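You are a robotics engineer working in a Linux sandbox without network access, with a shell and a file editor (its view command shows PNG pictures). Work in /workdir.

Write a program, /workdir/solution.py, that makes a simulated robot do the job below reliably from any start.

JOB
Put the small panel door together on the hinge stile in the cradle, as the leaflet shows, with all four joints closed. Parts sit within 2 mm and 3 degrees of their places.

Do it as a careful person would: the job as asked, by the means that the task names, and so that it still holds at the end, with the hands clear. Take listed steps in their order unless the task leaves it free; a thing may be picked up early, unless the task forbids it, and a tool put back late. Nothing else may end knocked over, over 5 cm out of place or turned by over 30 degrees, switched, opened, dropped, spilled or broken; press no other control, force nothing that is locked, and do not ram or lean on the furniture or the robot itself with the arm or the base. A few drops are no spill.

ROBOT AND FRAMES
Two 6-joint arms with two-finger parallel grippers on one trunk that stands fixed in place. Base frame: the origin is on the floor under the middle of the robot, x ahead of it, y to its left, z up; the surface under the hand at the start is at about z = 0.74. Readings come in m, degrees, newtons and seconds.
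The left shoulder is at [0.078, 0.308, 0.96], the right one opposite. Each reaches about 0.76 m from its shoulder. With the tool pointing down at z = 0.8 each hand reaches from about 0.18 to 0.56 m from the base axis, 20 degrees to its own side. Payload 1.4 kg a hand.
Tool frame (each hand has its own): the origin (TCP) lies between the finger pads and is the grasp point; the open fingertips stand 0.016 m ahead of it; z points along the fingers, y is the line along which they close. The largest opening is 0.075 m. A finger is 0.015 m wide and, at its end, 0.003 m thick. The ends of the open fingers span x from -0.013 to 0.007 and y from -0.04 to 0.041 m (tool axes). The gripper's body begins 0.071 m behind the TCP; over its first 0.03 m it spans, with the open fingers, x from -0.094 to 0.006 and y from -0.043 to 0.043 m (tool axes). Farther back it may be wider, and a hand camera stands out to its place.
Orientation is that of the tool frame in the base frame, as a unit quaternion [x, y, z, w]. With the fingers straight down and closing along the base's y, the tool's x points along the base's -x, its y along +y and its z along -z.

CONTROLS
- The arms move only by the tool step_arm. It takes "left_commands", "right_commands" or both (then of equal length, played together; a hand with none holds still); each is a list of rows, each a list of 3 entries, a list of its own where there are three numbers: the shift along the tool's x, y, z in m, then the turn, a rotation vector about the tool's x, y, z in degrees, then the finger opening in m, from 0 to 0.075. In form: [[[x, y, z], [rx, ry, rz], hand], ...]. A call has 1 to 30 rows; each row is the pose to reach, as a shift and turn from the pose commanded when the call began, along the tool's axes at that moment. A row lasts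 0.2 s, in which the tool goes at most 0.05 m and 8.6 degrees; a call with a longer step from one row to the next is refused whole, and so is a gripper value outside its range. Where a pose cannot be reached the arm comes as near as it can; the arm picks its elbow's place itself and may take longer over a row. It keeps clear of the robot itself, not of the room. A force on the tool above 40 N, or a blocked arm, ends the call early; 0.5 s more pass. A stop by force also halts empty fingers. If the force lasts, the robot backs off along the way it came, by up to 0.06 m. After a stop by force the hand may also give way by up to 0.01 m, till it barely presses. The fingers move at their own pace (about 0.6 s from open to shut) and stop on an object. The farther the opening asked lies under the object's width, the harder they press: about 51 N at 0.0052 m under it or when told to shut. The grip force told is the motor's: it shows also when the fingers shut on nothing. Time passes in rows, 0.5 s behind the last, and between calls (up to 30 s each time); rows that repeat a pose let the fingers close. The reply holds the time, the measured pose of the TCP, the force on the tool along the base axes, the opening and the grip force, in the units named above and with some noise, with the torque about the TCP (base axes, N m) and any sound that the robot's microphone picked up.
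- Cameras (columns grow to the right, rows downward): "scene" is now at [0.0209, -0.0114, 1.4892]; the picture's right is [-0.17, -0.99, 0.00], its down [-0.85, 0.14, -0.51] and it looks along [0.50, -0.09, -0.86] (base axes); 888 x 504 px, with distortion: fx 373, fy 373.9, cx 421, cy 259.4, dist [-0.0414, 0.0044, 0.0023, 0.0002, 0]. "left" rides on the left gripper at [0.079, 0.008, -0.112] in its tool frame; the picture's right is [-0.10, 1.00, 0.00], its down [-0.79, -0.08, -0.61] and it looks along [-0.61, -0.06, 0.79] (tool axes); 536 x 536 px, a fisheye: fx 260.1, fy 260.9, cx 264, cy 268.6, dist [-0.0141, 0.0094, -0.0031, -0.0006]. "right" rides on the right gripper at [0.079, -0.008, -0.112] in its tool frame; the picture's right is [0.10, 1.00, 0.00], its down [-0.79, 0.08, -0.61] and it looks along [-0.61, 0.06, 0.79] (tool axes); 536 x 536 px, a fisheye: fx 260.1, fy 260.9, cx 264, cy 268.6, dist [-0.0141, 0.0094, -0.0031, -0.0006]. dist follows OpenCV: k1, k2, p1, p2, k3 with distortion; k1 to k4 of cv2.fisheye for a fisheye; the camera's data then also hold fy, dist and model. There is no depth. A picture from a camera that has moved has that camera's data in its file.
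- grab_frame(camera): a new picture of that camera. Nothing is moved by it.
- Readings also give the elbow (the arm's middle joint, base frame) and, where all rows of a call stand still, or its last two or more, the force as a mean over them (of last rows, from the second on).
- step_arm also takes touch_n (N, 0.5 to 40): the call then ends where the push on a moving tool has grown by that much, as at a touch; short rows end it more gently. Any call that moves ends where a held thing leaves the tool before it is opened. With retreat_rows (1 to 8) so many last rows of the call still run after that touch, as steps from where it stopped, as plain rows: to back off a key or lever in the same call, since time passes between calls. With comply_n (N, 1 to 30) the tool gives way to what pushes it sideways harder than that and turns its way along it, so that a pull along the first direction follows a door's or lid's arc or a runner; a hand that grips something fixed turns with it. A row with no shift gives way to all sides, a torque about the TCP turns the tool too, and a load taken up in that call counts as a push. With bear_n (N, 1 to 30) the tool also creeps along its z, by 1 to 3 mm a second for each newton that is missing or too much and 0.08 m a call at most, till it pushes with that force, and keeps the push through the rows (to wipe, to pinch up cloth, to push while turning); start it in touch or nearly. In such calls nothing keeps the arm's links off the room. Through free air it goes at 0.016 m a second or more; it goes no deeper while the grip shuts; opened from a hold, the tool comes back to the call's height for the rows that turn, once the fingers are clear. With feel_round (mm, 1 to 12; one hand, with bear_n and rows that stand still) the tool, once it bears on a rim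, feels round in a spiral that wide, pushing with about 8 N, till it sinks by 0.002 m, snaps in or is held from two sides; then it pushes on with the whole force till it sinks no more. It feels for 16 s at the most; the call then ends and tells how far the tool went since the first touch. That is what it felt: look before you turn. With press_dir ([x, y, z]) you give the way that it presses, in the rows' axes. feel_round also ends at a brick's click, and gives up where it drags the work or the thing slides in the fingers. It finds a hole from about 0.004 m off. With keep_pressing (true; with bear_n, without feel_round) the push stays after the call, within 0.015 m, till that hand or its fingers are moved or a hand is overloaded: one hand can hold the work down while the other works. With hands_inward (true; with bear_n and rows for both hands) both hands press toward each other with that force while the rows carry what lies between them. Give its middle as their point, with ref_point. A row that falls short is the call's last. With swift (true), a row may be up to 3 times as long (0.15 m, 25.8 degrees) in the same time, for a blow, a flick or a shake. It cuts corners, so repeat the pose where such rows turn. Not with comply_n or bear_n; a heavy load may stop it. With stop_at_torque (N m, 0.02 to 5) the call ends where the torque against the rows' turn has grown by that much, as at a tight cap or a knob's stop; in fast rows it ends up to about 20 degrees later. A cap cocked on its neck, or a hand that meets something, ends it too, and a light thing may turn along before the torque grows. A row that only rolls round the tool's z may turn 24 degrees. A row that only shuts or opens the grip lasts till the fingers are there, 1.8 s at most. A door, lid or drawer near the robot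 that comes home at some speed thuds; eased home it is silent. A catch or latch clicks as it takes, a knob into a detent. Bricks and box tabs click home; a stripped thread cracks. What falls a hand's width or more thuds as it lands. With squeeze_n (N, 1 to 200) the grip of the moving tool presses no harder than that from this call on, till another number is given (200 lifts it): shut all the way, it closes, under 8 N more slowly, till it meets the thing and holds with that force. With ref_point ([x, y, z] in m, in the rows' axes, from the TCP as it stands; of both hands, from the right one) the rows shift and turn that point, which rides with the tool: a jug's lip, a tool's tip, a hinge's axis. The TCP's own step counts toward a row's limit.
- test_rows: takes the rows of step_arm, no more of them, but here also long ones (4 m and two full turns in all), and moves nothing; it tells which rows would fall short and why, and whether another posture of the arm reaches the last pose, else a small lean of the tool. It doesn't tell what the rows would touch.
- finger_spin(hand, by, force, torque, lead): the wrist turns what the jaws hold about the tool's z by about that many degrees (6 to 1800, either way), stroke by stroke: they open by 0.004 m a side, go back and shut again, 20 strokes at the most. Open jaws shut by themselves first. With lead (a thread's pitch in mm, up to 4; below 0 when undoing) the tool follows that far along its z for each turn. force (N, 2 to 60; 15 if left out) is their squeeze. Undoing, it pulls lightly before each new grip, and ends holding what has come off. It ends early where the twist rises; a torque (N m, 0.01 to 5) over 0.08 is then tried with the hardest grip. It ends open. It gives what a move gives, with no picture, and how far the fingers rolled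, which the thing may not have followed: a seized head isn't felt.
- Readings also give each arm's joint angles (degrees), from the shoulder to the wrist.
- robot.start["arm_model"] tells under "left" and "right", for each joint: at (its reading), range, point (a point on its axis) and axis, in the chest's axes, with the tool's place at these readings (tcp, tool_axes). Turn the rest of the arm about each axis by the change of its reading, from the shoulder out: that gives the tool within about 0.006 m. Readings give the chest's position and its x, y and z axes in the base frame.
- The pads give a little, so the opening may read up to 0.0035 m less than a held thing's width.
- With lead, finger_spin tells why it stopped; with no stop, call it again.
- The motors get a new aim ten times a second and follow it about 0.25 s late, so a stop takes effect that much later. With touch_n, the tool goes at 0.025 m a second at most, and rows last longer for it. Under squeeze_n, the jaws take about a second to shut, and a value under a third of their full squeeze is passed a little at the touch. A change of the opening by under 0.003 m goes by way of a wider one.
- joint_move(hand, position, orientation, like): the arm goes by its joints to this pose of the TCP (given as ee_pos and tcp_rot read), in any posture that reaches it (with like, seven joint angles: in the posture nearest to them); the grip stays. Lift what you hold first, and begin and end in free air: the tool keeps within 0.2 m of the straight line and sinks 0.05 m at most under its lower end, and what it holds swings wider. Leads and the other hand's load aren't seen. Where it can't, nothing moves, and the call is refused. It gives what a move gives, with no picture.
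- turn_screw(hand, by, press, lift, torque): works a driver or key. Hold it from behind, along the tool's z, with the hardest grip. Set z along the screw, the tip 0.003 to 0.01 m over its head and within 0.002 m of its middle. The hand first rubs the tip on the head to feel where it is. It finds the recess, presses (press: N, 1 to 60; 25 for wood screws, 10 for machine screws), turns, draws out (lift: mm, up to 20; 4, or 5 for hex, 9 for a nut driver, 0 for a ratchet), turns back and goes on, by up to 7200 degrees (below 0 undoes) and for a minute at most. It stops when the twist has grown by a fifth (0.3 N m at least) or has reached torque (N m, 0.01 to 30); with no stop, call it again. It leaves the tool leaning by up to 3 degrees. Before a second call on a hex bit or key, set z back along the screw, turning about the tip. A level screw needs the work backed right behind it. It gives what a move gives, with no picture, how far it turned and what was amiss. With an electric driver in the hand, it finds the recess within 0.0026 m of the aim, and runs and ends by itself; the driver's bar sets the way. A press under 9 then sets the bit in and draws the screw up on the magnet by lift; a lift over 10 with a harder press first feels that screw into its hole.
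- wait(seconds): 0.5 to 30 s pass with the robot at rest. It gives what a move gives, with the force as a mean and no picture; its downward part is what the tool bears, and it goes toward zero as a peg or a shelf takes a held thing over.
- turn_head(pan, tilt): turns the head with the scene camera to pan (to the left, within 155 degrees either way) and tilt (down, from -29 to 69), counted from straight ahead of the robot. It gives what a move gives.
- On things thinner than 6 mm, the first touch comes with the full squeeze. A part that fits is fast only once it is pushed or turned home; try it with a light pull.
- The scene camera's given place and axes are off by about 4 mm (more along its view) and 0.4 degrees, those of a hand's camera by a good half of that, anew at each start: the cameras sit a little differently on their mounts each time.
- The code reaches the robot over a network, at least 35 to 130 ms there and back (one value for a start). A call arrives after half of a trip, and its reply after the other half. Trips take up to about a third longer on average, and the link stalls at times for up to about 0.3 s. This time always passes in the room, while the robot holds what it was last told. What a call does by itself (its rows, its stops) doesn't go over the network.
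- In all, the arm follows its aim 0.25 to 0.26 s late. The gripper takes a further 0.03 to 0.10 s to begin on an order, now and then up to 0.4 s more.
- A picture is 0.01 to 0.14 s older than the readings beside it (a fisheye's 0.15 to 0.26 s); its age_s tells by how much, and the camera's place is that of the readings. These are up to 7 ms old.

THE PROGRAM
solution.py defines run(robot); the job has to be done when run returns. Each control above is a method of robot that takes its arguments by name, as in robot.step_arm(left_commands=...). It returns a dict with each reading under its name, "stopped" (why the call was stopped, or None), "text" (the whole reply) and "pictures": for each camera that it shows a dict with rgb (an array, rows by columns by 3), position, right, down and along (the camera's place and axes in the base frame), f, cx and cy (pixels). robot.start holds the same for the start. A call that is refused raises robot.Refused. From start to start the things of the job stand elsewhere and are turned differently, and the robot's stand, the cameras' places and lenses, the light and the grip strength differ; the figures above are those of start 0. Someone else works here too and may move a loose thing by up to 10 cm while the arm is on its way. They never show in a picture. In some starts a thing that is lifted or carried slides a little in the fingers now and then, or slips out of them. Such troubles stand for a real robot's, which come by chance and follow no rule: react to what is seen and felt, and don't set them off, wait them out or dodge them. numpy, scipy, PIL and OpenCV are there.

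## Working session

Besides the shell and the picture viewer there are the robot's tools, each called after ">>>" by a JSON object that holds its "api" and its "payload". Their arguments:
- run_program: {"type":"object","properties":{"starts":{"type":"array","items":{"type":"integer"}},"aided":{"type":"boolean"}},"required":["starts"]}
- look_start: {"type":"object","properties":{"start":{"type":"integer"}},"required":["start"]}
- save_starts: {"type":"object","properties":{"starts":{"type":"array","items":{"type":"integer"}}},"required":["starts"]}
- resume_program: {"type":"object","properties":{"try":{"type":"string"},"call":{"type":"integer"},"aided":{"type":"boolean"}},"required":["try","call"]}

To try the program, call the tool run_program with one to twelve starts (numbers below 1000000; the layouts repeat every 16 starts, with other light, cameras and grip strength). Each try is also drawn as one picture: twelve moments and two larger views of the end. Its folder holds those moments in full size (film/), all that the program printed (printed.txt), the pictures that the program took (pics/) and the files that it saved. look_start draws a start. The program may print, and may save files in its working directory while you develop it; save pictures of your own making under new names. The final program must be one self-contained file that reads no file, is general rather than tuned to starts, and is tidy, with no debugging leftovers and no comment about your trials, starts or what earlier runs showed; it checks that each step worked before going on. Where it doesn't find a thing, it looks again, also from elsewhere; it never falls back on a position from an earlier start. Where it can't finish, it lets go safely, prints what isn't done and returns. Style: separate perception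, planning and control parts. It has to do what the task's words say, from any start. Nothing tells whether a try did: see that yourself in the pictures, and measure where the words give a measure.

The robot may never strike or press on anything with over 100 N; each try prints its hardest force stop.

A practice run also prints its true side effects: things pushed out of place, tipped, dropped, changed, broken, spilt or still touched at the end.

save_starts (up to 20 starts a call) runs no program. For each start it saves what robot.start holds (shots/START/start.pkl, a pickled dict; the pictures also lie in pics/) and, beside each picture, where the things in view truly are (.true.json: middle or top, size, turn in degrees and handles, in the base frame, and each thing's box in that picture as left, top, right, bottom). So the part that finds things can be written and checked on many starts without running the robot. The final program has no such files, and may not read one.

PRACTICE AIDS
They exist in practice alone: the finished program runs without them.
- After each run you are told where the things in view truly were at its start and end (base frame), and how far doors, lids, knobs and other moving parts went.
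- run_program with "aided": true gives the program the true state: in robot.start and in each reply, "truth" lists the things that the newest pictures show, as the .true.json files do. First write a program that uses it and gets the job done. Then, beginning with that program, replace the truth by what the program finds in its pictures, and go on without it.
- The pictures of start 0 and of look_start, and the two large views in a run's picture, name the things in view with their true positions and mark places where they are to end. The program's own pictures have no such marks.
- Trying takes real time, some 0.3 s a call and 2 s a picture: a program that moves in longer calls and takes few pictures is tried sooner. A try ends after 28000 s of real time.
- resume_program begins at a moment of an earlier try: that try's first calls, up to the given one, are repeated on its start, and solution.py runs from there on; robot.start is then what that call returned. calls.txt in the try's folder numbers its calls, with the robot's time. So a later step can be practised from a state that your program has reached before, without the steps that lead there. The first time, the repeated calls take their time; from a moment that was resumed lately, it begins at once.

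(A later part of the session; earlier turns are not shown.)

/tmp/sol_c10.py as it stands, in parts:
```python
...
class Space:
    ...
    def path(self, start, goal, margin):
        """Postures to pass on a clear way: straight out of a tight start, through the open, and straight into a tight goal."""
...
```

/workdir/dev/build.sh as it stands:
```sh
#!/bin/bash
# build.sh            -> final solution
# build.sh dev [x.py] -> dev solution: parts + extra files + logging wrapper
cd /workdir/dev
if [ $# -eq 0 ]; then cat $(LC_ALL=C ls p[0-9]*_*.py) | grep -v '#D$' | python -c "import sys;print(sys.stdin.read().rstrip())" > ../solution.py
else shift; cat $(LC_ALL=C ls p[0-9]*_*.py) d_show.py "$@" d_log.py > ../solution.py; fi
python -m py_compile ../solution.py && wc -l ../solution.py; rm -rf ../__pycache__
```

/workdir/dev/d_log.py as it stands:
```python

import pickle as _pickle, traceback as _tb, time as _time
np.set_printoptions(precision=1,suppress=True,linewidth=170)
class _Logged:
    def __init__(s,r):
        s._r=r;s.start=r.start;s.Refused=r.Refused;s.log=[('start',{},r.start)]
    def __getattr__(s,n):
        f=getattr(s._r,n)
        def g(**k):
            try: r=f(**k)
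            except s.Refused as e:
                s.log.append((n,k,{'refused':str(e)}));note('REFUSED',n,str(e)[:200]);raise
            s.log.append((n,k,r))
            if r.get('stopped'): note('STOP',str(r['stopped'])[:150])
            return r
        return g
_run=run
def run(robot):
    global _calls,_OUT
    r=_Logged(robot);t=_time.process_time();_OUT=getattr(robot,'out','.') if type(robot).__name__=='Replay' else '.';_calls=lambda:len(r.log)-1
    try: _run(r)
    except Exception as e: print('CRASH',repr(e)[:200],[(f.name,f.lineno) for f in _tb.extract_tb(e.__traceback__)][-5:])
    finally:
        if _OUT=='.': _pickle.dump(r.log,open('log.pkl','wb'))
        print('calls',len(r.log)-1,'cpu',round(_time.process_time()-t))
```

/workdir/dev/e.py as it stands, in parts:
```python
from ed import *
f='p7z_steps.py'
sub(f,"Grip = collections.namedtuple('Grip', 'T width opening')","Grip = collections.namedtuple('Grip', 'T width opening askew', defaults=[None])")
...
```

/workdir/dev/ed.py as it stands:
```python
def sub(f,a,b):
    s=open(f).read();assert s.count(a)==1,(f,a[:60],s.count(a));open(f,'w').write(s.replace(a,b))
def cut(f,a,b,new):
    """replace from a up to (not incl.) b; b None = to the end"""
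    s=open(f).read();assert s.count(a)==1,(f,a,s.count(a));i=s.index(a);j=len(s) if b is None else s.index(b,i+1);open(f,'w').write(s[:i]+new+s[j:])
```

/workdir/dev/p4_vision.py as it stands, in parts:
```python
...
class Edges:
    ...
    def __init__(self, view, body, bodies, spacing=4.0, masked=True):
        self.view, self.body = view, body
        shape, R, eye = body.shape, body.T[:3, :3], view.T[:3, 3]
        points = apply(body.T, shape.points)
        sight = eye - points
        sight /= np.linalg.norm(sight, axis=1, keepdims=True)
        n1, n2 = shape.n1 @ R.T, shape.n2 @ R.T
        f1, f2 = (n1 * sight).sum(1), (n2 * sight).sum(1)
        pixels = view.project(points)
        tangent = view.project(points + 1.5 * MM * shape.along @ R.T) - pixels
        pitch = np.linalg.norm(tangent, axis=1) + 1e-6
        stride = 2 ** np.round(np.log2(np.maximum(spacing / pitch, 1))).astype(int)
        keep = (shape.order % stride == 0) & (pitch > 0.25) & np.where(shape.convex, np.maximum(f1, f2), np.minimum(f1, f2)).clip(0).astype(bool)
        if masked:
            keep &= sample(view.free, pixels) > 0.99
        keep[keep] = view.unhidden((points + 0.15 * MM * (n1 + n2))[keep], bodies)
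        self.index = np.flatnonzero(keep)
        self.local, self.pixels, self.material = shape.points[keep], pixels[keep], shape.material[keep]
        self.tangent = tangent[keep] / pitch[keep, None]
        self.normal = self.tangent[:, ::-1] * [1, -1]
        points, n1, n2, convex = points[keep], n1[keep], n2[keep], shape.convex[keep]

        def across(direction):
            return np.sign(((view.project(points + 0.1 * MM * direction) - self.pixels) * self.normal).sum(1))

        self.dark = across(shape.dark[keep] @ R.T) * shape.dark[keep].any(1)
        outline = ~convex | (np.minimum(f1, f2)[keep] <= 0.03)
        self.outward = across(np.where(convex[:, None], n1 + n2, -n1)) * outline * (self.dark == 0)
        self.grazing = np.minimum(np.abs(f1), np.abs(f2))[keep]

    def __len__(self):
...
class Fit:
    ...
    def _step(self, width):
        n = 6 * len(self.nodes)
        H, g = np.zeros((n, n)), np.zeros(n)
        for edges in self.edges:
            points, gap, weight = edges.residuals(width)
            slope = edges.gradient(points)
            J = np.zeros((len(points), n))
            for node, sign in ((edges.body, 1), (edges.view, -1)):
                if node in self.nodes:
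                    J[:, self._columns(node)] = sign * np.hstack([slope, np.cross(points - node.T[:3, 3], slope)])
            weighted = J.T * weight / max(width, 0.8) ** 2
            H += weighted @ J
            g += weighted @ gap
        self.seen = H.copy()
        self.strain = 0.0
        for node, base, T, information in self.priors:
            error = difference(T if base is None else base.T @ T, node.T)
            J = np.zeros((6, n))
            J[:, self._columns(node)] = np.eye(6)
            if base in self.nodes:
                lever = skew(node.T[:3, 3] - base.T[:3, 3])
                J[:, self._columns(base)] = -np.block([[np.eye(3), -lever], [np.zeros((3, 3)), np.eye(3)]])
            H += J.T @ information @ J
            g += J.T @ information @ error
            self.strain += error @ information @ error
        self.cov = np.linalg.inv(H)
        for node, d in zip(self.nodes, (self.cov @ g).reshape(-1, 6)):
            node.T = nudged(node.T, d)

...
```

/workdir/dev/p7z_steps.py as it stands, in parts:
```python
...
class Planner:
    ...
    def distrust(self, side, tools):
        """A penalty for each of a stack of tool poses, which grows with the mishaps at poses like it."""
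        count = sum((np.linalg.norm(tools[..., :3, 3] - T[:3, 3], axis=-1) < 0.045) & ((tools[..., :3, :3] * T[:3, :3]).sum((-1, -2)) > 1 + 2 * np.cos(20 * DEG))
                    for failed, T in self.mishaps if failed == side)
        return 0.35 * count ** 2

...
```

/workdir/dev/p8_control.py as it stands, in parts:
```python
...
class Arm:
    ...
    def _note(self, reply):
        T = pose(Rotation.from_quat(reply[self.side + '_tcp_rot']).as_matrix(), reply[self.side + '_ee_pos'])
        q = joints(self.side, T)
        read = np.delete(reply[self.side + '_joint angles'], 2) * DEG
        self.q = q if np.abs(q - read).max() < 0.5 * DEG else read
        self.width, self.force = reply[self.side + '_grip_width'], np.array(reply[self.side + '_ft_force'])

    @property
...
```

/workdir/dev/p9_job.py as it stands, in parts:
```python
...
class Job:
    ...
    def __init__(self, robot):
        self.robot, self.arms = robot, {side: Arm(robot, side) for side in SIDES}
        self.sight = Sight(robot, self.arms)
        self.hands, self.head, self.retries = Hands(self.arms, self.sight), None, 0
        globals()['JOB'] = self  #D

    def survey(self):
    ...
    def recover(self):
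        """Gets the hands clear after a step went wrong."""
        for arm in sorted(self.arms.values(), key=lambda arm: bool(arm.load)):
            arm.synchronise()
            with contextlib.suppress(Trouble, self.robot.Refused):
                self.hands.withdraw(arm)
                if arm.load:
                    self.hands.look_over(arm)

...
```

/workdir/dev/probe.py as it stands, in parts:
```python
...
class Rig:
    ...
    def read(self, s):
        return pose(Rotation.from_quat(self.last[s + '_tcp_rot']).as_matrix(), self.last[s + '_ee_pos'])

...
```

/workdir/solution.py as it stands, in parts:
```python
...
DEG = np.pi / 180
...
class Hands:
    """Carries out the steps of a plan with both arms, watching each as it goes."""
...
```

```bash
cd /workdir/dev; cat p6_survey.py | sed -n 1,192p; sed -n 215,226p p6_survey.py; sed -n 130,175p p7_plan.py
```

```text
# ======================================================================================================
# Perception: finding things on the bench
# ======================================================================================================

class Bench:
    """The outline of the green bench top, whose front edge is the only one that a hand may reach round."""

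    BORDER, UNDERCUT = 0.025, 0.08

    def __init__(self, view):
        green = ndimage.binary_opening((view.table * view.free > 0.5) & (view.light > -1.1), iterations=3)
        labels, count = ndimage.label(green)
        if not count:
            raise Trouble('the bench is not in view')
        areas = np.bincount(labels.ravel())[1:]
        pixels = np.argwhere(np.isin(labels, 1 + np.flatnonzero(areas > 0.06 * areas.max())))[::3, ::-1]
        points = view.on_plane(pixels, TABLE_Z)
        corners = cv2.convexHull(points[np.hypot(points[:, 0], points[:, 1]) < 1.3, :2].astype(np.float32))[:, 0]
        sides = np.roll(corners, -1, 0) - corners
        self.inward = directions(sides[:, ::-1] * [-1, 1])
        self.levels, self.front = (corners * self.inward).sum(1), np.argmin(sides[:, 1])

    def inside(self, points):
        """How far inside the rim each of the points lies."""
        return (points[..., :2] @ self.inward.T - self.levels).min(-1)

    def overhang(self, points):
        return self.levels[self.front] - points[..., :2] @ self.inward[self.front]

    def distance(self, points):
        out, high = self.overhang(points) - self.BORDER, points[..., 2] - TABLE_Z
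        return np.where(out > 0, np.minimum(np.hypot(out, np.maximum(high, 0)), high + self.UNDERCUT), high)


class Clues:
    """For each pixel and material of a view, how much it speaks for or against a thing not yet known."""

    def __init__(self, view, known, bench):
        self.view, self.screens = view, [body for body in known if body.shape is LEAFLET_STAND]
        claimed = np.zeros(view.maps.shape, np.float32)
        for body in known:
            outlines = [view.project(apply(body.T, wire(corners))) for corners in body.shape.corners]
            for material, pixels in zip(body.shape.materials, outlines):
                claimed[..., material] = np.maximum(claimed[..., material], view.paint([pixels], 1))
            if body.shape is LEAFLET_STAND:
                claimed[..., WOOD] = np.maximum(claimed[..., WOOD], 0.6 * view.paint(outlines))
        grid = np.stack(np.meshgrid(*[np.arange(1, n, 3) for n in view.size]), -1)
        over_bench = bench.inside(view.on_plane(grid, TABLE_Z)).reshape(grid.shape[:2]) > 0.003
        over_bench = cv2.resize(over_bench.astype(np.float32), tuple(view.size), interpolation=cv2.INTER_NEAREST)
        against = (1 - view.maps) * ((0.4 + 1.1 * view.table) * (1 - claimed.max(-1)))[..., None]
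        self.gain = ((view.maps * (1 - claimed) * over_bench[..., None] - against) * view.free[..., None]).astype(np.float32)

    def rate(self, shape, poses):
        """Share of the shape's skin that would account for unexplained pixels, for each of a stack of poses."""
        seen = inv(self.view.T) @ poses
        points, eyes = place(seen, shape.skin).astype(np.float32), np.linalg.inv(seen)[:, :3, 3]
        facing = (eyes @ shape.skin_normal.T - (shape.skin * shape.skin_normal).sum(1)) / np.sqrt((points ** 2).sum(-1))
        gain = sample(self.gain, self.view.image_of(points))[:, np.arange(len(shape.skin)), shape.skin_material]
        return 3 * (gain * np.maximum(facing, 0)).mean(1) * self.view.unhidden(poses[:, :3, 3], self.screens)


def overlap(shape, poses, bodies):
    """How deep the shape would stick in the bench or the bodies, for each of a stack of poses."""
    points = place(poses, np.vstack([shape.skin[:120], *shape.corners]))
    depth = (TABLE_Z - points[..., 2]).max(1)
    for body in bodies:
        depth = np.maximum(depth, -body.distance(points).min(1))
    return np.maximum(depth, 0)


def lies_under(part, bodies):
    """Whether lifting the part would take another one along."""
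    lifted = np.array([shifted(part.T, height * UP) for height in (0.015, 0.03)])
    return overlap(part.shape, lifted, [body for body in bodies if body.shape in (RAIL, PANEL, STILE)]).max() > 2 * MM


def spun(poses, yaw, shift):
    """Each of a stack of poses turned about the vertical through its origin, and shifted."""
    moved = poses.copy()
    moved[:, :3, :3] = Rotation.from_rotvec(np.outer(yaw, UP)).as_matrix() @ poses[:, :3, :3]
    moved[:, :3, 3] += shift
    return moved


def tipped(shape, poses, turns):
    """Each of a stack of poses turned by a rotation vector, with the shape's lowest corner kept at its height."""
    moved, corners = poses.copy(), shape.corners.reshape(-1, 3)
    moved[:, :3, :3] = Rotation.from_rotvec(turns).as_matrix() @ poses[:, :3, :3]
    moved[:, 2, 3] += place(poses, corners)[..., 2].min(1) - place(moved, corners)[..., 2].min(1)
    return moved


def rough_poses(clues, shape, known, near=None, keep=8):
    """Resting poses at which a shape would account for most of what the views leave unexplained."""
    first, count = clues[0], 1500 * (2 + len(STANCES[shape]))
    seeds = np.argwhere(first.gain[..., np.unique(shape.materials)].max(-1) > 0.3)[:, ::-1]
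    if near is not None and len(seeds):
        seeds = seeds[np.linalg.norm(first.view.on_plane(seeds, near[0][2]) - near[0], axis=1) < near[1]]
    if not len(seeds):
        return []
    kinds = RANDOM.integers(len(STANCES[shape]), size=count)
    poses = np.array(STANCES[shape])[kinds]
    spots = first.view.on_plane(RANDOM.choice(seeds, count), poses[:, 2, 3])
    poses = spun(poses, RANDOM.uniform(0, 2 * np.pi, count), spots * [1, 1, 0])
    aside = np.einsum('kij,kj->ki', poses[:, :3, :3], RANDOM.choice(shape.skin, count)) * [0.8, 0.8, 0]
    poses[::3, :3, 3] += aside[::3]

    def rate(stack):
        return np.concatenate([np.mean([c.rate(shape, stack[i:i + 1000]) for c in clues], 0) for i in range(0, len(stack), 1000)])

    def distinct(poses, scores, kinds, limit):
        chosen, ends = [], place(poses, np.diag(shape.bounds[1]))
        for i in np.argsort(-scores)[:600]:
            middle, axes = poses[chosen, :3, 3] - poses[i, :3, 3], ends[chosen] - ends[i]
            if not ((kinds[chosen] == kinds[i]) & (np.linalg.norm(middle, axis=1) < 0.012) & (np.linalg.norm(axes, axis=2).max(1, initial=0) < 0.03)).any():
                chosen.append(i)
        return chosen[:limit]

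    chosen = distinct(poses, rate(poses), kinds, 60)
    poses, kinds = poses[chosen], kinds[chosen]
    leaning = (np.abs(poses[:, 2, :3]).max(1) < 0.998) & (shape is not LEAFLET)
    sway = np.where(leaning[:, None], [4, 4, 8], [0, 0, 8]) * DEG
    for scale in (1, 1, 1, 0.5, 0.5, 0.5, 0.25, 0.12):
        steps = RANDOM.normal(size=(2, len(poses), 16, 3)) * scale * (np.arange(16) > 0)[:, None]
        trials = tipped(shape, np.repeat(poses, 16, 0), (steps[0] * sway[:, None]).reshape(-1, 3))
        trials[:, :2, 3] += 0.008 * steps[1].reshape(-1, 3)[:, :2]
        scores = (rate(trials) - 15 * np.maximum(overlap(shape, trials, known) - 3 * MM, 0) * np.repeat(leaning, 16)).reshape(-1, 16)
        poses, scores = trials.reshape(-1, 16, 4, 4)[np.arange(len(poses)), scores.argmax(1)], scores.max(1)
    scores = rate(poses) - 15 * np.maximum(overlap(shape, poses, known) - 3 * MM, 0) - 0.06 * leaning
    return list(poses[distinct(poses, scores, kinds, keep)])


def lies_square(T, shape):
    return np.abs(T[2, :3]).max() > 0.998 and abs((shape.corners @ T[2, :3]).min() + T[2, 3] - TABLE_Z) < 2 * MM


def find(name, shape, views, known, bench, near=None, refuted=()):
    """The body of that shape, on the bench or in the door, which best accounts for what the known ones leave unexplained, or None.

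    near is a centre and radius to search within; refuted are spots where a closer look has found nothing.
    """
    clues, best = [Clues(view, known, bench) for view in views], (0.6, None)
    in_door = [shifted(cradle.T @ home, proud * UP) for cradle in known if cradle.shape is CRADLE for home in HOMES.get(shape, ()) for proud in (0, 0.015)]
    for number, T in enumerate(in_door + rough_poses(clues, shape, known, near)):
        body, square = Body(name, shape, T), lies_square(T, shape) or shape is LEAFLET
        fit = Fit(views, [body], known).loosen(body, spread([5, 5, 0.5], [0.5, 0.5, 4]) if square else spread([8, 8, 6], [8, 8, 5])).solve()
        body.cov = fit.covariance(body) + (spread([2, 2, 0.3], [0.3, 0.3, 0.5]) if square else spread(3, 3))
        share = np.mean([c.rate(shape, body.T[None])[0] for c in clues])
        support, count = fit.support()
        score = share + support * min(count / 16, 1) + 0.08 * square - 15 * max(overlap(shape, body.T[None], known)[0] - 3 * MM, 0)
        score -= 0.25 * sum(np.linalg.norm(spot - body.T[:3, 3]) < 0.03 for spot in refuted) * (near is None)
        if number < len(in_door):
            score = score + 0.7 - 0.12 * (number % 2) if share > 0.2 else -np.inf
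        body.dbg = (share, *fit.support(), score)  #D
        body.doubtful = score < 1.5 or not square
        if score > best[0]:
            best = score, body
    return best[1]


def find_held(body, tool, view, known, bench):
    """The pose of a held body, slid and pivoted between the pads, whose colour and outline best match the view."""
    shape, clues, sigma = body.shape, Clues(view, known, bench), np.array([0.03, 25 * DEG, 0.03])
    edges = Edges(view, body, [body], spacing=12.0, masked=False)
    rim = edges.index[edges.outward != 0]
    if not len(rim):
        return body.T
    slope = np.dstack(np.gradient(cv2.GaussianBlur(view.light, (0, 0), 2.5))[::-1])
    slope *= (view.free / (np.linalg.norm(slope, axis=-1) + 0.004))[..., None]

    def moved(draws):
        moves = np.tile(np.eye(4), (len(draws), 1, 1))
        moves[:, :3, :3], moves[:, :3, 3] = Rotation.from_rotvec(np.outer(draws[:, 1] * sigma[1], EY)).as_matrix(), draws * sigma * [1, 0, 1]
        return tool @ moves @ inv(tool) @ body.T

    def rate(draws):
        poses = moved(draws)
        pixels, onward = (view.image_of(place(inv(view.T) @ poses, shape.points[rim] + step * shape.along[rim])) for step in (0, MM))
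        tangent, found = directions(onward - pixels), sample(slope, pixels)
        outline = np.abs((found * tangent[..., ::-1] * [1, -1]).sum(-1)) - np.abs((found * tangent).sum(-1))
        between_pads = body.at(np.eye(4)).distance(np.linalg.inv(poses)[:, :3] @ tool @ [0, 0, 0.008, 1]) < 6 * MM
        return 2 * outline.mean(1) + clues.rate(shape, poses) + between_pads - 0.01 * (draws ** 2).sum(1)

    draws = np.vstack([np.zeros(3), RANDOM.normal(size=(15000, 3))])
    for scale in (0.12, 0.06, 0.03, 0):
        best = draws[np.argsort(-np.concatenate([rate(draws[i:i + 1000]) for i in range(0, len(draws), 1000)]))[:20]]
        draws = np.vstack([best, np.repeat(best, 30, 0) + scale * RANDOM.normal(size=(600, 3))])
    body = body.at(moved(best[:1])[0])
    Fit([view], [body], known).loosen(body, spread([5, 2, 5], [2, 4, 2], tool)).solve()
    return body.T


        seen = (view.unhidden(points.reshape(-1, 3), bodies).reshape(points.shape[:2]) & (sample(view.free, pixels) > 0.99)).all(1)
        span = np.abs((pixels[:, -1] - pixels[:, 0]) @ (directions(pixels[-1, 7] - pixels[0, 7] + 1e-6)[::-1] * [1, -1]))
        seen &= span > 4
        if seen.sum() > 3:
            profile = np.median(np.log(sample(view.colour, pixels[seen])[..., 0] + 5), 0)
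            lips = np.interp(np.arange(15), [1.5, 12.5], [profile[1:3].mean(), profile[12:14].mean()])
            stripe, frontal = np.abs(lips - profile)[4:11].max(), abs(eye[1]) < abs(eye[0]) - 0.0225
            total += s * seen.mean() * min(span[seen].mean() / 12, 1) ** 2 * np.clip((stripe - 0.18) / 0.08, -1 if frontal else -0.25, 2)
    return total


        return []

    @staticmethod
    def _trace(node):
        way = []
        while node is not None:
            way.append(node[0])
            node = node[1]
        return way

    @staticmethod
    def _shorten(way, clear):
        kept, i = [], 0
        while i < len(way) - 1:
            i = next(j for j in range(len(way) - 1, i, -1) if j == i + 1 or clear(way[i], way[j]))
            kept.append(way[i])
        return kept


def viewpoint(space, current, targets, hiders, merit, margin, distance=(0.13, 0.3)):
    """The merit and the posture for the best look at the target points; merit rates a stack of camera positions."""
    calibration, count, middle = space.calibration, 6000, targets.mean(0)
    sight = RANDOM.normal(size=(count, 3))
    sight[:, 2] = -np.abs(sight[:, 2]) + 0.1
    sight /= np.linalg.norm(sight, axis=1, keepdims=True)
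    eyes = middle - sight * RANDOM.uniform(distance[0], distance[1] + 0.15, (count, 1))
    down = np.cross(sight, np.cross(UP + 0.8 * EX + 0.7 * RANDOM.normal(size=(count, 3)), sight))
    down /= np.linalg.norm(down, axis=1, keepdims=True)
    askew = Rotation.from_rotvec(RANDOM.uniform([-0.65, -0.35, 0], [-0.25, 0.35, 0], (count, 3))).as_matrix()
    cameras = np.tile(np.eye(4), (count, 1, 1))
    cameras[:, :3, :3], cameras[:, :3, 3] = np.stack([np.cross(down, sight), down, sight], -1) @ askew, eyes
    q, room, gap = space.rate(cameras @ inv(calibration.mount))
    local = (targets - eyes[:, None]) @ cameras[:, :3, :3]
    local /= np.linalg.norm(local, axis=-1, keepdims=True)
    framed = (local[..., 2] > np.cos(53 * DEG)) & (local[..., 1] < -0.14 + 0.35 * np.maximum(np.abs(local[..., 0]) - 0.35, 0))
    score = (merit(eyes) + 4 * framed.mean(1) + 0.03 * np.minimum(room, 15) - 0.25 * np.abs(q - current).sum(1) / np.pi
             - 8 * np.maximum(np.linalg.norm(eyes - middle, axis=1) - distance[1], 0))
    order = [i for i in np.argsort(-np.nan_to_num(score, nan=-99)) if room[i] > 5 and gap[i] > margin][:250]
    hidden = [np.any([body.hides(eyes[i], targets) for body in hiders], 0).mean() for i in order]
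    return max(((score[i] - 6 * share, q[i]) for i, share in zip(order, hidden)), key=lambda found: found[0], default=(-np.inf, None))
```

```bash
cd /workdir/dev; python - <<'E'
from ed import *
s=open('p9_job.py').read()
s=s.replace('(Trouble, self.robot.Refused)','self.failures').replace('contextlib.suppressself.failures','contextlib.suppress(*self.failures)')
s=s.replace('''        self.hands, self.head, self.retries = Hands(self.arms, self.sight), None, 0
''','''        self.hands, self.head, self.retries = Hands(self.arms, self.sight), None, 0
        self.failures = Trouble, robot.Refused, ValueError  # A fit or a plan with nothing to go on ends in a ValueError.
''')
open('p9_job.py','w').write(s)
E
grep -n "failures" p9_job.py; ./build.sh; cd ..; python -m pyflakes solution.py 2>&1 | head; awk 'length>160{print FILENAME":"FNR": "length}' solution.py; python - <<'E'
import ast,re,collections
src=open('/workdir/solution.py').read();t=ast.parse(src)
words=collections.Counter(re.findall(r'[A-Za-z_]\w*',src))
defs=set()
for n in ast.walk(t):
    if isinstance(n,(ast.FunctionDef,ast.ClassDef)): defs.add(n.name)
    if isinstance(n,ast.Name) and isinstance(n.ctx,ast.Store): defs.add(n.id)
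    if isinstance(n,ast.arg): defs.add(n.arg)
print([d for d in defs if words[d]<2])
loads={n.attr for n in ast.walk(t) if isinstance(n,ast.Attribute) and isinstance(n.ctx,ast.Load)}
print({n.attr for n in ast.walk(t) if isinstance(n,ast.Attribute) and isinstance(n.ctx,ast.Store)}-loads)
for f in ast.walk(t):
    if isinstance(f,ast.FunctionDef):
        st={n.id for n in ast.walk(f) if isinstance(n,ast.Name) and isinstance(n.ctx,ast.Store)}|{a.arg for a in f.args.args}
        ld={n.id for n in ast.walk(f) if isinstance(n,ast.Name) and isinstance(n.ctx,ast.Load)}
        u=st-ld-{'_','self','cls'}
        if u: print(f.name,u)
E
grep -n "#" solution.py | grep -v "# ====" 
```

```text
16:        self.failures = Trouble, robot.Refused, ValueError  # A fit or a plan with nothing to go on ends in a ValueError.
183:            with contextlib.suppress(*self.failures):
195:            except self.failures as trouble:
210:            except self.failures:
213:            with contextlib.suppress(*self.failures):
229:            with contextlib.suppress(*self.failures):
2556 ../solution.py
python3.13: No module named pyflakes
solution.py:1614: 161
['__len__']
{'seen', 'grazing', 'force'}
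18:# Geometry
118:# The parts and their shapes
239:         PANEL: [pose(None, 0.055 * UP)], STILE: [pose(None, 0.1325 * UP)]}  # Places in the door, in the cradle's frame.
240:GROOVE_AXES = {RAIL: np.eye(3), STILE: rot(EY * np.pi / 2)}  # x points out of the grooved face, z runs along the groove.
315:# The robot's build: kinematics and outline
439:# Perception: pictures, and fitting shapes to them
761:# Perception: where the hands truly are
839:# Perception: finding things on the bench
1227:# Planning: clearance and paths
1398:# Planning: how to hold a part and bring it to its place
1771:    TILTS = (0, -20, -32, -39, -43)  # Tilted farther, the fingers touch with their smooth backs instead of their pads.
1777:        self.size = np.array([37, 57, 15] if self.part.shape is RAIL else [61, 121, 1])  # The longer parts don't turn under two fingertips.
1881:            values[costs < 0.15] = -np.inf  # On its edge, a rail only rocks under a short push.
1886:# Control: moving the arms
2005:# Control: looking, taking, sliding and fitting
2330:# The job
2344:        self.failures = Trouble, robot.Refused, ValueError  # A fit or a plan with nothing to go on ends in a ValueError.
```

```bash
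cd /workdir/dev; sed -n 1614p ../solution.py; python - <<'E'
from ed import *
sub('p4_vision.py','''        self.seen = H.copy()
''','')
sub('p4_vision.py','''        self.grazing = np.minimum(np.abs(f1), np.abs(f2))[keep]
''','')
sub('p8_control.py','''        self.width, self.force = reply[self.side + '_grip_width'], np.array(reply[self.side + '_ft_force'])
''','''        self.width = reply[self.side + '_grip_width']
        self.force = np.array(reply[self.side + '_ft_force'])  #D
''')
sub('p7z_steps.py','''        count = sum((np.linalg.norm(tools[..., :3, 3] - T[:3, 3], axis=-1) < 0.045) & ((tools[..., :3, :3] * T[:3, :3]).sum((-1, -2)) > 1 + 2 * np.cos(20 * DEG))
                    for failed, T in self.mishaps if failed == side)''','''        count = sum((np.linalg.norm(tools[..., :3, 3] - T[:3, 3], axis=-1) < 0.045)
                    & ((tools[..., :3, :3] * T[:3, :3]).sum((-1, -2)) > 1 + 2 * np.cos(20 * DEG))
                    for failed, T in self.mishaps if failed == side)''')
E
grep -n "grazing\|\.seen" *.py | head; ./build.sh; awk 'length>160{print FILENAME":"FNR": "length}' ../solution.py; grep -n "note(\|checkpoint\|dbg\|JOB\|snap(\|dump_faces" ../solution.py; mkdir -p bak/f1; cp p*_*.py ../solution.py bak/f1/
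```

```text
        count = sum((np.linalg.norm(tools[..., :3, 3] - T[:3, 3], axis=-1) < 0.045) & ((tools[..., :3, :3] * T[:3, :3]).sum((-1, -2)) > 1 + 2 * np.cos(20 * DEG))
dv.py:33:        n=6*len(f.nodes);A=np.zeros((n+P,n+P));b=np.zeros(n+P);A[:n,:n]=np.linalg.inv(f.cov)-f.seen
2555 ../solution.py
1896:        self._note(robot.start)
1899:    def _note(self, reply):
1928:            self._note(self.robot.joint_move(hand=self.side, position=T[:3, 3].tolist(),
1951:            self._note(reply)
```

>>> {"api": "run_program", "payload": {"starts": [256,257,258,259,260,261,262,263,264,265,267,269]}}

```text
start 256: the program ran to its end; ended at 865 s after 353 calls; force stops 0; side effects: none; picture: runs/033_start256/film.png
truly, at the start (base frame, m): door rail middle [0.655, 0.076, 0.749], turned 155.0 degrees; door rail middle [0.364, 0.401, 0.749], turned 28.0 degrees; plywood panel middle [0.542, -0.384, 0.81], turned -14.0 degrees; plain stile middle [0.523, -0.462, 0.78], turned -14.0 degrees; hinge stile middle [0.5, -0.11, 0.774], turned -90.0 degrees; rail rest middle [0.471, 0.221, 0.755], turned -114.0 degrees; panel rest middle [0.533, -0.423, 0.755], turned -14.0 degrees
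truly, at the end (base frame, m): door rail middle [0.5, 0.007, 0.852], turned -90.0 degrees; door rail middle [0.5, -0.228, 0.852], turned 90.0 degrees; plywood panel middle [0.5, -0.111, 0.851], turned 90.0 degrees; plain stile middle [0.5, -0.11, 0.929], turned 90.0 degrees; panel rest middle [0.533, -0.423, 0.755], turned -14.0 degrees; rail rest middle [0.471, 0.221, 0.755], turned -114.0 degrees
Setback: the rail 2 is not where it was.
The door is together and its joints are closed.

start 257: the program ran to its end; ended at 792 s after 308 calls; force stops 0; side effects: none; picture: runs/033_start257/film.png
truly, at the start (base frame, m): door rail middle [0.545, 0.22, 0.782], turned -16.0 degrees; door rail middle [0.438, 0.007, 0.749], turned -20.0 degrees; plywood panel middle [0.544, -0.199, 0.81], turned -6.0 degrees; plain stile middle [0.535, -0.278, 0.78], turned -6.0 degrees; panel rest middle [0.54, -0.238, 0.755], turned -6.0 degrees; hinge stile middle [0.55, 0.039, 0.774], turned -90.0 degrees
truly, at the end (base frame, m): door rail middle [0.55, 0.157, 0.852], turned -90.0 degrees; door rail middle [0.55, -0.078, 0.852], turned 90.0 degrees; plywood panel middle [0.55, 0.04, 0.851], turned 90.0 degrees; plain stile middle [0.55, 0.04, 0.929], turned 90.0 degrees; rail rest middle [0.54, 0.33, 0.755], turned -90.0 degrees
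The door is together and its joints are closed.

start 258: the program ran to its end; ended at 673 s after 276 calls; force stops 0; side effects: none; picture: runs/033_start258/film.png
truly, at the start (base frame, m): door rail middle [0.385, -0.033, 0.749], turned -155.0 degrees; door rail middle [0.383, 0.143, 0.749], turned 64.0 degrees; plywood panel middle [0.507, -0.312, 0.81], turned -5.0 degrees; plain stile middle [0.5, -0.392, 0.78], turned -5.0 degrees; hinge stile middle [0.5, -0.06, 0.774], turned -90.0 degrees; rail rest middle [0.49, 0.23, 0.755], turned -90.0 degrees; panel rest middle [0.504, -0.352, 0.755], turned -5.0 degrees
truly, at the end (base frame, m): door rail middle [0.5, 0.058, 0.852], turned -90.0 degrees; door rail middle [0.5, -0.177, 0.852], turned 90.0 degrees; plywood panel middle [0.5, -0.06, 0.851], turned 90.0 degrees; plain stile middle [0.5, -0.06, 0.929], turned 90.0 degrees; panel rest middle [0.504, -0.352, 0.755], turned -5.0 degrees
The door is together and its joints are closed.

start 259: the program ran to its end; ended at 881 s after 353 calls; force stops 0; side effects: none; picture: runs/033_start259/film.png
truly, at the start (base frame, m): door rail middle [0.444, 0.265, 0.749], turned 42.0 degrees; door rail middle [0.618, 0.142, 0.817], turned 143.0 degrees; plywood panel middle [0.482, -0.287, 0.81], turned 7.0 degrees; plain stile middle [0.493, -0.366, 0.78], turned 7.0 degrees; hinge stile middle [0.55, -0.01, 0.774], turned -90.0 degrees; panel rest middle [0.488, -0.326, 0.755], turned 7.0 degrees; rail rest middle [0.577, 0.269, 0.755], turned -91.0 degrees
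truly, at the end (base frame, m): door rail middle [0.55, -0.128, 0.852], turned 90.0 degrees; door rail middle [0.55, 0.107, 0.852], turned -90.0 degrees; plywood panel middle [0.55, -0.01, 0.851], turned 90.0 degrees; plain stile middle [0.55, -0.01, 0.929], turned 90.0 degrees; panel rest middle [0.488, -0.327, 0.755], turned 8.0 degrees
The door is together and its joints are closed.

start 260: the program ran to its end; ended at 1929 s after 726 calls; force stops 0; side effects: none; picture: runs/033_start260/film.png
truly, at the start (base frame, m): door rail middle [0.68, -0.057, 0.749], turned -164.0 degrees; door rail middle [0.556, 0.144, 0.749], turned -101.0 degrees; plywood panel middle [0.516, -0.326, 0.81], turned -14.0 degrees; plain stile middle [0.496, -0.403, 0.78], turned -14.0 degrees; rail rest middle [0.54, 0.23, 0.755], turned -90.0 degrees; panel rest middle [0.506, -0.364, 0.755], turned -14.0 degrees
truly, at the end (base frame, m): door rail middle [0.55, -0.178, 0.852], turned 90.0 degrees; door rail middle [0.55, 0.056, 0.852], turned -90.0 degrees; plywood panel middle [0.55, -0.061, 0.851], turned -90.0 degrees; plain stile middle [0.55, -0.061, 0.929], turned 90.0 degrees; panel rest middle [0.506, -0.364, 0.755], turned -15.0 degrees
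Setback: the stile was lost from sight.
Setback: the stile was lost from sight.
Setback: the stile was lost from sight.
Setback: cannot find the stile.
Setback: cannot find the stile.
Setback: the stile was lost from sight.
Setback: the stile was lost from sight.
Setback: cannot find the stile.
The door is together and its joints are closed.

start 261: the program ran to its end; ended at 826 s after 322 calls; force stops 0; side effects: none; picture: runs/033_start261/film.png
truly, at the start (base frame, m): door rail middle [0.48, 0.299, 0.749], turned 85.0 degrees; door rail middle [0.34, 0.187, 0.749], turned 172.0 degrees; plywood panel middle [0.584, -0.18, 0.81], turned -10.0 degrees; plain stile middle [0.571, -0.259, 0.78], turned -10.0 degrees; hinge stile middle [0.5, 0.09, 0.774], turned -90.0 degrees; rail rest middle [0.49, 0.38, 0.755], turned -90.0 degrees; panel rest middle [0.578, -0.22, 0.755], turned -10.0 degrees
truly, at the end (base frame, m): door rail middle [0.5, -0.028, 0.852], turned 90.0 degrees; door rail middle [0.5, 0.207, 0.852], turned -90.0 degrees; plywood panel middle [0.5, 0.09, 0.851], turned 90.0 degrees; plain stile middle [0.5, 0.09, 0.929], turned 90.0 degrees; rail rest middle [0.49, 0.38, 0.755], turned -90.0 degrees
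Setback: the rail 2 has slipped out of the left hand.
The door is together and its joints are closed.

start 262: the program ran to its end; ended at 908 s after 363 calls; force stops 0; side effects: none; picture: runs/033_start262/film.png
truly, at the start (base frame, m): door rail middle [0.528, 0.238, 0.749], turned -75.0 degrees; door rail middle [0.507, 0.254, 0.77], turned 9.0 degrees; plywood panel middle [0.492, -0.222, 0.81], turned 5.0 degrees; plain stile middle [0.498, -0.302, 0.78], turned 5.0 degrees; panel rest middle [0.495, -0.262, 0.755], turned 5.0 degrees; rail rest middle [0.55, 0.38, 0.755], turned -81.0 degrees
truly, at the end (base frame, m): door rail middle [0.55, 0.157, 0.852], turned -90.0 degrees; door rail middle [0.55, -0.078, 0.852], turned 90.0 degrees; plywood panel middle [0.55, 0.039, 0.851], turned 90.0 degrees; plain stile middle [0.55, 0.039, 0.929], turned 90.0 degrees; panel rest middle [0.495, -0.262, 0.755], turned 5.0 degrees; rail rest middle [0.55, 0.38, 0.755], turned -82.0 degrees
The door is together and its joints are closed.

start 263: the program ran to its end; ended at 1383 s after 459 calls; force stops 0; side effects: none; picture: runs/033_start263/film.png
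truly, at the start (base frame, m): door rail middle [0.382, 0.115, 0.749], turned 53.0 degrees; door rail middle [0.661, 0.22, 0.749], turned 169.0 degrees; plywood panel middle [0.453, -0.293, 0.81], turned -24.0 degrees; plain stile middle [0.421, -0.367, 0.78], turned -24.0 degrees; hinge stile middle [0.5, -0.06, 0.774], turned -90.0 degrees; panel rest middle [0.437, -0.33, 0.755], turned -24.0 degrees; rail rest middle [0.49, 0.23, 0.755], turned -90.0 degrees
truly, at the end (base frame, m): door rail middle [0.5, -0.178, 0.852], turned 90.0 degrees; door rail middle [0.749, 0.226, 0.749], turned 169.0 degrees; plywood panel middle [0.453, -0.293, 0.81], turned -24.0 degrees; plain stile middle [0.421, -0.367, 0.78], turned -24.0 degrees; panel rest middle [0.437, -0.33, 0.755], turned -24.0 degrees
Setback: the rail 1 is not where it was.
Setback: found no way to bring the rail 1 to its place.
Setback: found no way to bring the rail 1 to its place.
Setback: found no way to bring the rail 1 to its place.
Setback: found no way to bring the rail 1 to its place.
Setback: found no way to bring the rail 1 to its place.
Setback: found no way to bring the rail 1 to its place.
Setback: found no way to bring the rail 1 to its place.
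Setback: found no way to bring the rail 1 to its place.
Setback: found no way to bring the rail 1 to its place.
Setback: found no way to bring the rail 1 to its place.
Setback: found no way to bring the rail 1 to its place.
Setback: found no way to bring the rail 1 to its place.
Setback: found no way to bring the rail 1 to its place.
Setback: found no way to bring the rail 1 to its place.
Setback: found no way to bring the rail 1 to its place.
Setback: found no way to bring the rail 1 to its place.
Setback: found no way to bring the rail 1 to its place.
Setback: found no way to bring the rail 1 to its place.
Setback: found no way to bring the rail 1 to its place.
Setback: found no way to bring the rail 1 to its place.
The door is not finished; not in place: rail 1, panel, stile.

start 264: the program ran to its end; ended at 1005 s after 395 calls; force stops 0; side effects: none; picture: runs/033_start264/film.png
truly, at the start (base frame, m): door rail middle [0.581, 0.143, 0.749], turned -140.0 degrees; door rail middle [0.57, 0.166, 0.768], turned -43.0 degrees; plywood panel middle [0.465, -0.202, 0.81], turned -74.0 degrees; plain stile middle [0.388, -0.224, 0.78], turned -74.0 degrees; panel rest middle [0.427, -0.213, 0.755], turned -74.0 degrees; hinge stile middle [0.629, -0.007, 0.774], turned -135.0 degrees
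truly, at the end (base frame, m): door rail middle [0.712, 0.076, 0.852], turned -135.0 degrees; door rail middle [0.546, -0.09, 0.852], turned 45.0 degrees; plywood panel middle [0.63, -0.007, 0.851], turned -135.0 degrees; plain stile middle [0.629, -0.007, 0.929], turned -135.0 degrees; brass door pull middle [-0.011, -0.633, 0.754], turned -40.0 degrees; panel rest middle [0.426, -0.213, 0.755], turned -74.0 degrees; cardboard tray left inner wall middle [-0.097, -0.733, 0.741], turned to 0.0 degrees (shut 90.0, open 0.0)
truly, parts that move: cardboard tray left inner wall turns from 90 (shut) to 0 (open) degrees: 0 at the start, 0 to 0 on the way, 0 at the end
The door is together and its joints are closed.

start 265: the program ran to its end; ended at 815 s after 324 calls; force stops 0; side effects: none; picture: runs/033_start265/film.png
truly, at the start (base frame, m): door rail middle [0.445, 0.149, 0.749], turned 15.0 degrees; plywood panel middle [0.466, -0.186, 0.81], turned 5.0 degrees; plain stile middle [0.473, -0.266, 0.78], turned 5.0 degrees; rail rest middle [0.473, 0.313, 0.755], turned -78.0 degrees; hinge stile middle [0.55, 0.04, 0.774], turned -90.0 degrees; panel rest middle [0.47, -0.226, 0.755], turned 5.0 degrees
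truly, at the end (base frame, m): door rail middle [0.55, -0.078, 0.852], turned 90.0 degrees; door rail middle [0.55, 0.157, 0.852], turned -90.0 degrees; plywood panel middle [0.55, 0.039, 0.851], turned -90.0 degrees; plain stile middle [0.55, 0.039, 0.929], turned 90.0 degrees; rail rest middle [0.473, 0.313, 0.755], turned -78.0 degrees; panel rest middle [0.469, -0.225, 0.755], turned 4.0 degrees
Setback: the right arm cannot reach.
The door is together and its joints are closed.

start 267: the program ran to its end; ended at 1027 s after 414 calls; force stops 0; side effects: none; picture: runs/033_start267/film.png
truly, at the start (base frame, m): door rail middle [0.489, 0.401, 0.749], turned -175.0 degrees; door rail middle [0.534, 0.157, 0.749], turned -78.0 degrees; plywood panel middle [0.473, -0.267, 0.81], turned -15.0 degrees; plain stile middle [0.452, -0.344, 0.78], turned -15.0 degrees; panel rest middle [0.463, -0.305, 0.755], turned -15.0 degrees; rail rest middle [0.498, 0.268, 0.755], turned -93.0 degrees
truly, at the end (base frame, m): door rail middle [0.55, 0.057, 0.852], turned -90.0 degrees; door rail middle [0.55, -0.178, 0.852], turned 90.0 degrees; plywood panel middle [0.55, -0.061, 0.851], turned -90.0 degrees; plain stile middle [0.55, -0.06, 0.929], turned 90.0 degrees; panel rest middle [0.463, -0.304, 0.755], turned -16.0 degrees; rail rest middle [0.498, 0.268, 0.755], turned -93.0 degrees
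Setback: the panel is not as it should be in the hand.
Setback: the panel is not where it was put.
The door is together and its joints are closed.

start 269: the program ran to its end; ended at 630 s after 262 calls; force stops 0; side effects: none; picture: runs/033_start269/film.png
truly, at the start (base frame, m): door rail middle [0.397, 0.146, 0.749], turned 18.0 degrees; door rail middle [0.382, 0.387, 0.749], turned -103.0 degrees; plywood panel middle [0.456, -0.203, 0.81], turned 7.0 degrees; plain stile middle [0.466, -0.283, 0.78], turned 7.0 degrees; panel rest middle [0.461, -0.243, 0.755], turned 7.0 degrees; hinge stile middle [0.5, 0.04, 0.774], turned -90.0 degrees; rail rest middle [0.536, 0.333, 0.755], turned -99.0 degrees
truly, at the end (base frame, m): door rail middle [0.5, -0.078, 0.852], turned 90.0 degrees; door rail middle [0.5, 0.157, 0.852], turned -90.0 degrees; plywood panel middle [0.5, 0.039, 0.851], turned 90.0 degrees; plain stile middle [0.5, 0.04, 0.929], turned 90.0 degrees; panel rest middle [0.461, -0.243, 0.755], turned 7.0 degrees; rail rest middle [0.536, 0.333, 0.755], turned -99.0 degrees
The door is together and its joints are closed.
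```

```bash
cd /workdir/runs; python - <<'E'
import glob,pickle,numpy as np,os
for d in sorted(glob.glob('0[12]*_start*')+glob.glob('03*_start*')):
    if not os.path.exists(d+'/log.pkl'): continue
    try: L=pickle.load(open(d+'/log.pkl','rb'))
    except Exception as e: continue
    seen=[];s=int(d.split('start')[1].split('_')[0]);gripped=False
    for i,(n,k,r) in enumerate(L[:75]):
        T=r.get('truth',[]);T=T if isinstance(T,list) else T['things']
        for t in T:
            if t['name']!='door rail': continue
            c=np.array(t['centre'])
            if i<12:
                if all(np.linalg.norm(c-x[0])>.004 for x in seen): seen.append((c,t['yaw']))
            else:
                m=[x for x in seen if abs(x[1]-t['yaw'])<1.5 and abs(x[0][2]-c[2])<.002 and .03<np.linalg.norm(x[0]-c)<.11]
                if m and all(np.linalg.norm(c-x[0])>.004 for x in seen):
                    print(d,s%16,i,m[0][0][:2],np.round((c-m[0][0])[:2]*1e3),t['yaw']);seen.append((c,999))
E
```

```text
014_start29 13 29 [0.397 0.146] [-55. -53.] 17.0
016_start49 1 47 [0.438 0.007] [-33.  43.] -19.0
016_start49 1 48 [0.438 0.007] [-41.  53.] -19.0
016_start50 2 26 [0.383 0.143] [-29. -34.] 63.0
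016_start52 4 64 [ 0.68  -0.057] [-40.  -3.] -163.0
016_start55 7 26 [0.382 0.115] [ 0. 31.] 53.0
019_start63 15 47 [0.633 0.485] [-67.  25.] 2.0
019_start71 7 28 [0.382 0.115] [-22.  46.] 53.0
023_start76 12 34 [0.46  0.025] [-13.  93.] 151.0
023_start79 15 50 [0.633 0.485] [-81.  39.] 3.0
026_start100 4 52 [ 0.68  -0.057] [-22.  62.] -164.0
026_start103 7 30 [0.382 0.115] [ -2. -76.] 53.0
026_start105 9 52 [0.445 0.149] [-61.  -1.] 14.0
026_start108 12 28 [0.46  0.025] [-1. 80.] 151.0
026_start108 12 29 [0.46  0.025] [-1. 87.] 151.0
031_start185 9 38 [0.732 0.352] [61.  0.] -160.0
031_start185 9 39 [0.732 0.352] [79.  0.] -160.0
031_start187 11 28 [0.489 0.401] [85. 30.] -175.0
031_start191 15 62 [0.633 0.485] [-63.  38.] 4.0
```

View /workdir/runs/033_start260/film.png

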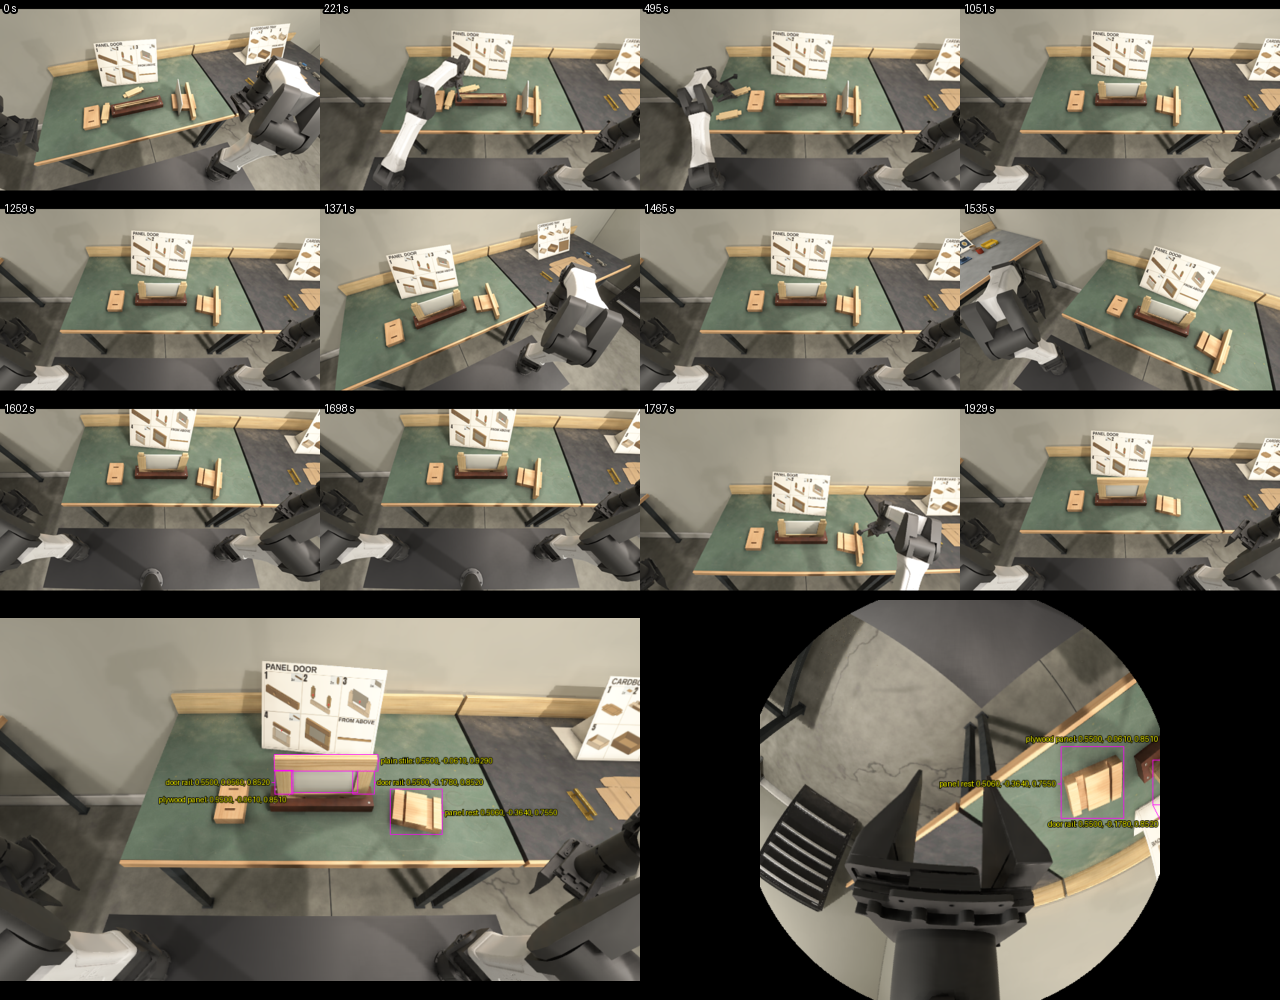

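```bash
cd /workdir/dev; ./build.sh dev; ls ../runs/033_start260/pics | wc -l; ls ../runs/033_start260/pics | tail -150 | tr '\n' ' ' | sed 's/\.json//g' | cut -c1-1500
```

```text
2702 ../solution.py
520
548_right 548_right.png 552_left 552_left.png 557_right 557_right.png 564_scene 564_scene.png 566_scene 566_scene.png 568_scene 568_scene.png 570_scene 570_scene.png 572_scene 572_scene.png 575_right 575_right.png 579_left 579_left.png 583_right 583_right.png 587_left 587_left.png 590_left 590_left.png 595_right 595_right.png 602_scene 602_scene.png 604_scene 604_scene.png 606_scene 606_scene.png 608_scene 608_scene.png 610_scene 610_scene.png 613_left 613_left.png 617_right 617_right.png 620_right 620_right.png 627_scene 627_scene.png 629_scene 629_scene.png 631_scene 631_scene.png 633_scene 633_scene.png 636_left 636_left.png 640_right 640_right.png 647_scene 647_scene.png 649_scene 649_scene.png 651_scene 651_scene.png 653_scene 653_scene.png 655_scene 655_scene.png 658_right 658_right.png 662_left 662_left.png 666_right 666_right.png 669_right 669_right.png 673_left 673_left.png 677_right 677_right.png 684_scene 684_scene.png 686_scene 686_scene.png 688_scene 688_scene.png 690_scene 690_scene.png 692_scene 692_scene.png 695_right 695_right.png 699_left 699_left.png 703_right 703_right.png 706_right 706_right.png 710_left 710_left.png 714_right 714_right.png 717_right 717_right.png 721_right 721_right.png 726_right 726_right.png 729_right 729_right.png 731_right 731_right.png 734_right 734_right.png 737_right 737_right.png 744_right 744_right.png 745_left 745_left.png 748_right 748_right.png 749_left 749_left.png 751_right 751_right.png 752_left 752_left.png 754_right 754_
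```

>>> {"api": "run_program", "payload": {"starts": [260], "aided": true}}

```text
start 260: the program ran to its end; ended at 1145 s after 428 calls; force stops 0; side effects: none; picture: runs/034_start260/film.png
truly, at the start (base frame, m): door rail middle [0.68, -0.057, 0.749], turned -164.0 degrees; door rail middle [0.556, 0.144, 0.749], turned -101.0 degrees; plywood panel middle [0.516, -0.326, 0.81], turned -14.0 degrees; plain stile middle [0.496, -0.403, 0.78], turned -14.0 degrees; rail rest middle [0.54, 0.23, 0.755], turned -90.0 degrees; panel rest middle [0.506, -0.364, 0.755], turned -14.0 degrees
truly, at the end (base frame, m): door rail middle [0.55, -0.178, 0.852], turned 90.0 degrees; door rail middle [0.55, 0.057, 0.852], turned -90.0 degrees; plywood panel middle [0.55, -0.061, 0.851], turned -90.0 degrees; plain stile middle [0.55, -0.061, 0.929], turned 90.0 degrees; panel rest middle [0.506, -0.363, 0.755], turned -16.0 degrees
Setback: the rail 2 is not where it was.
Setback: the panel is not where it was put.
The door is together and its joints are closed.
calls 428 cpu 250
```

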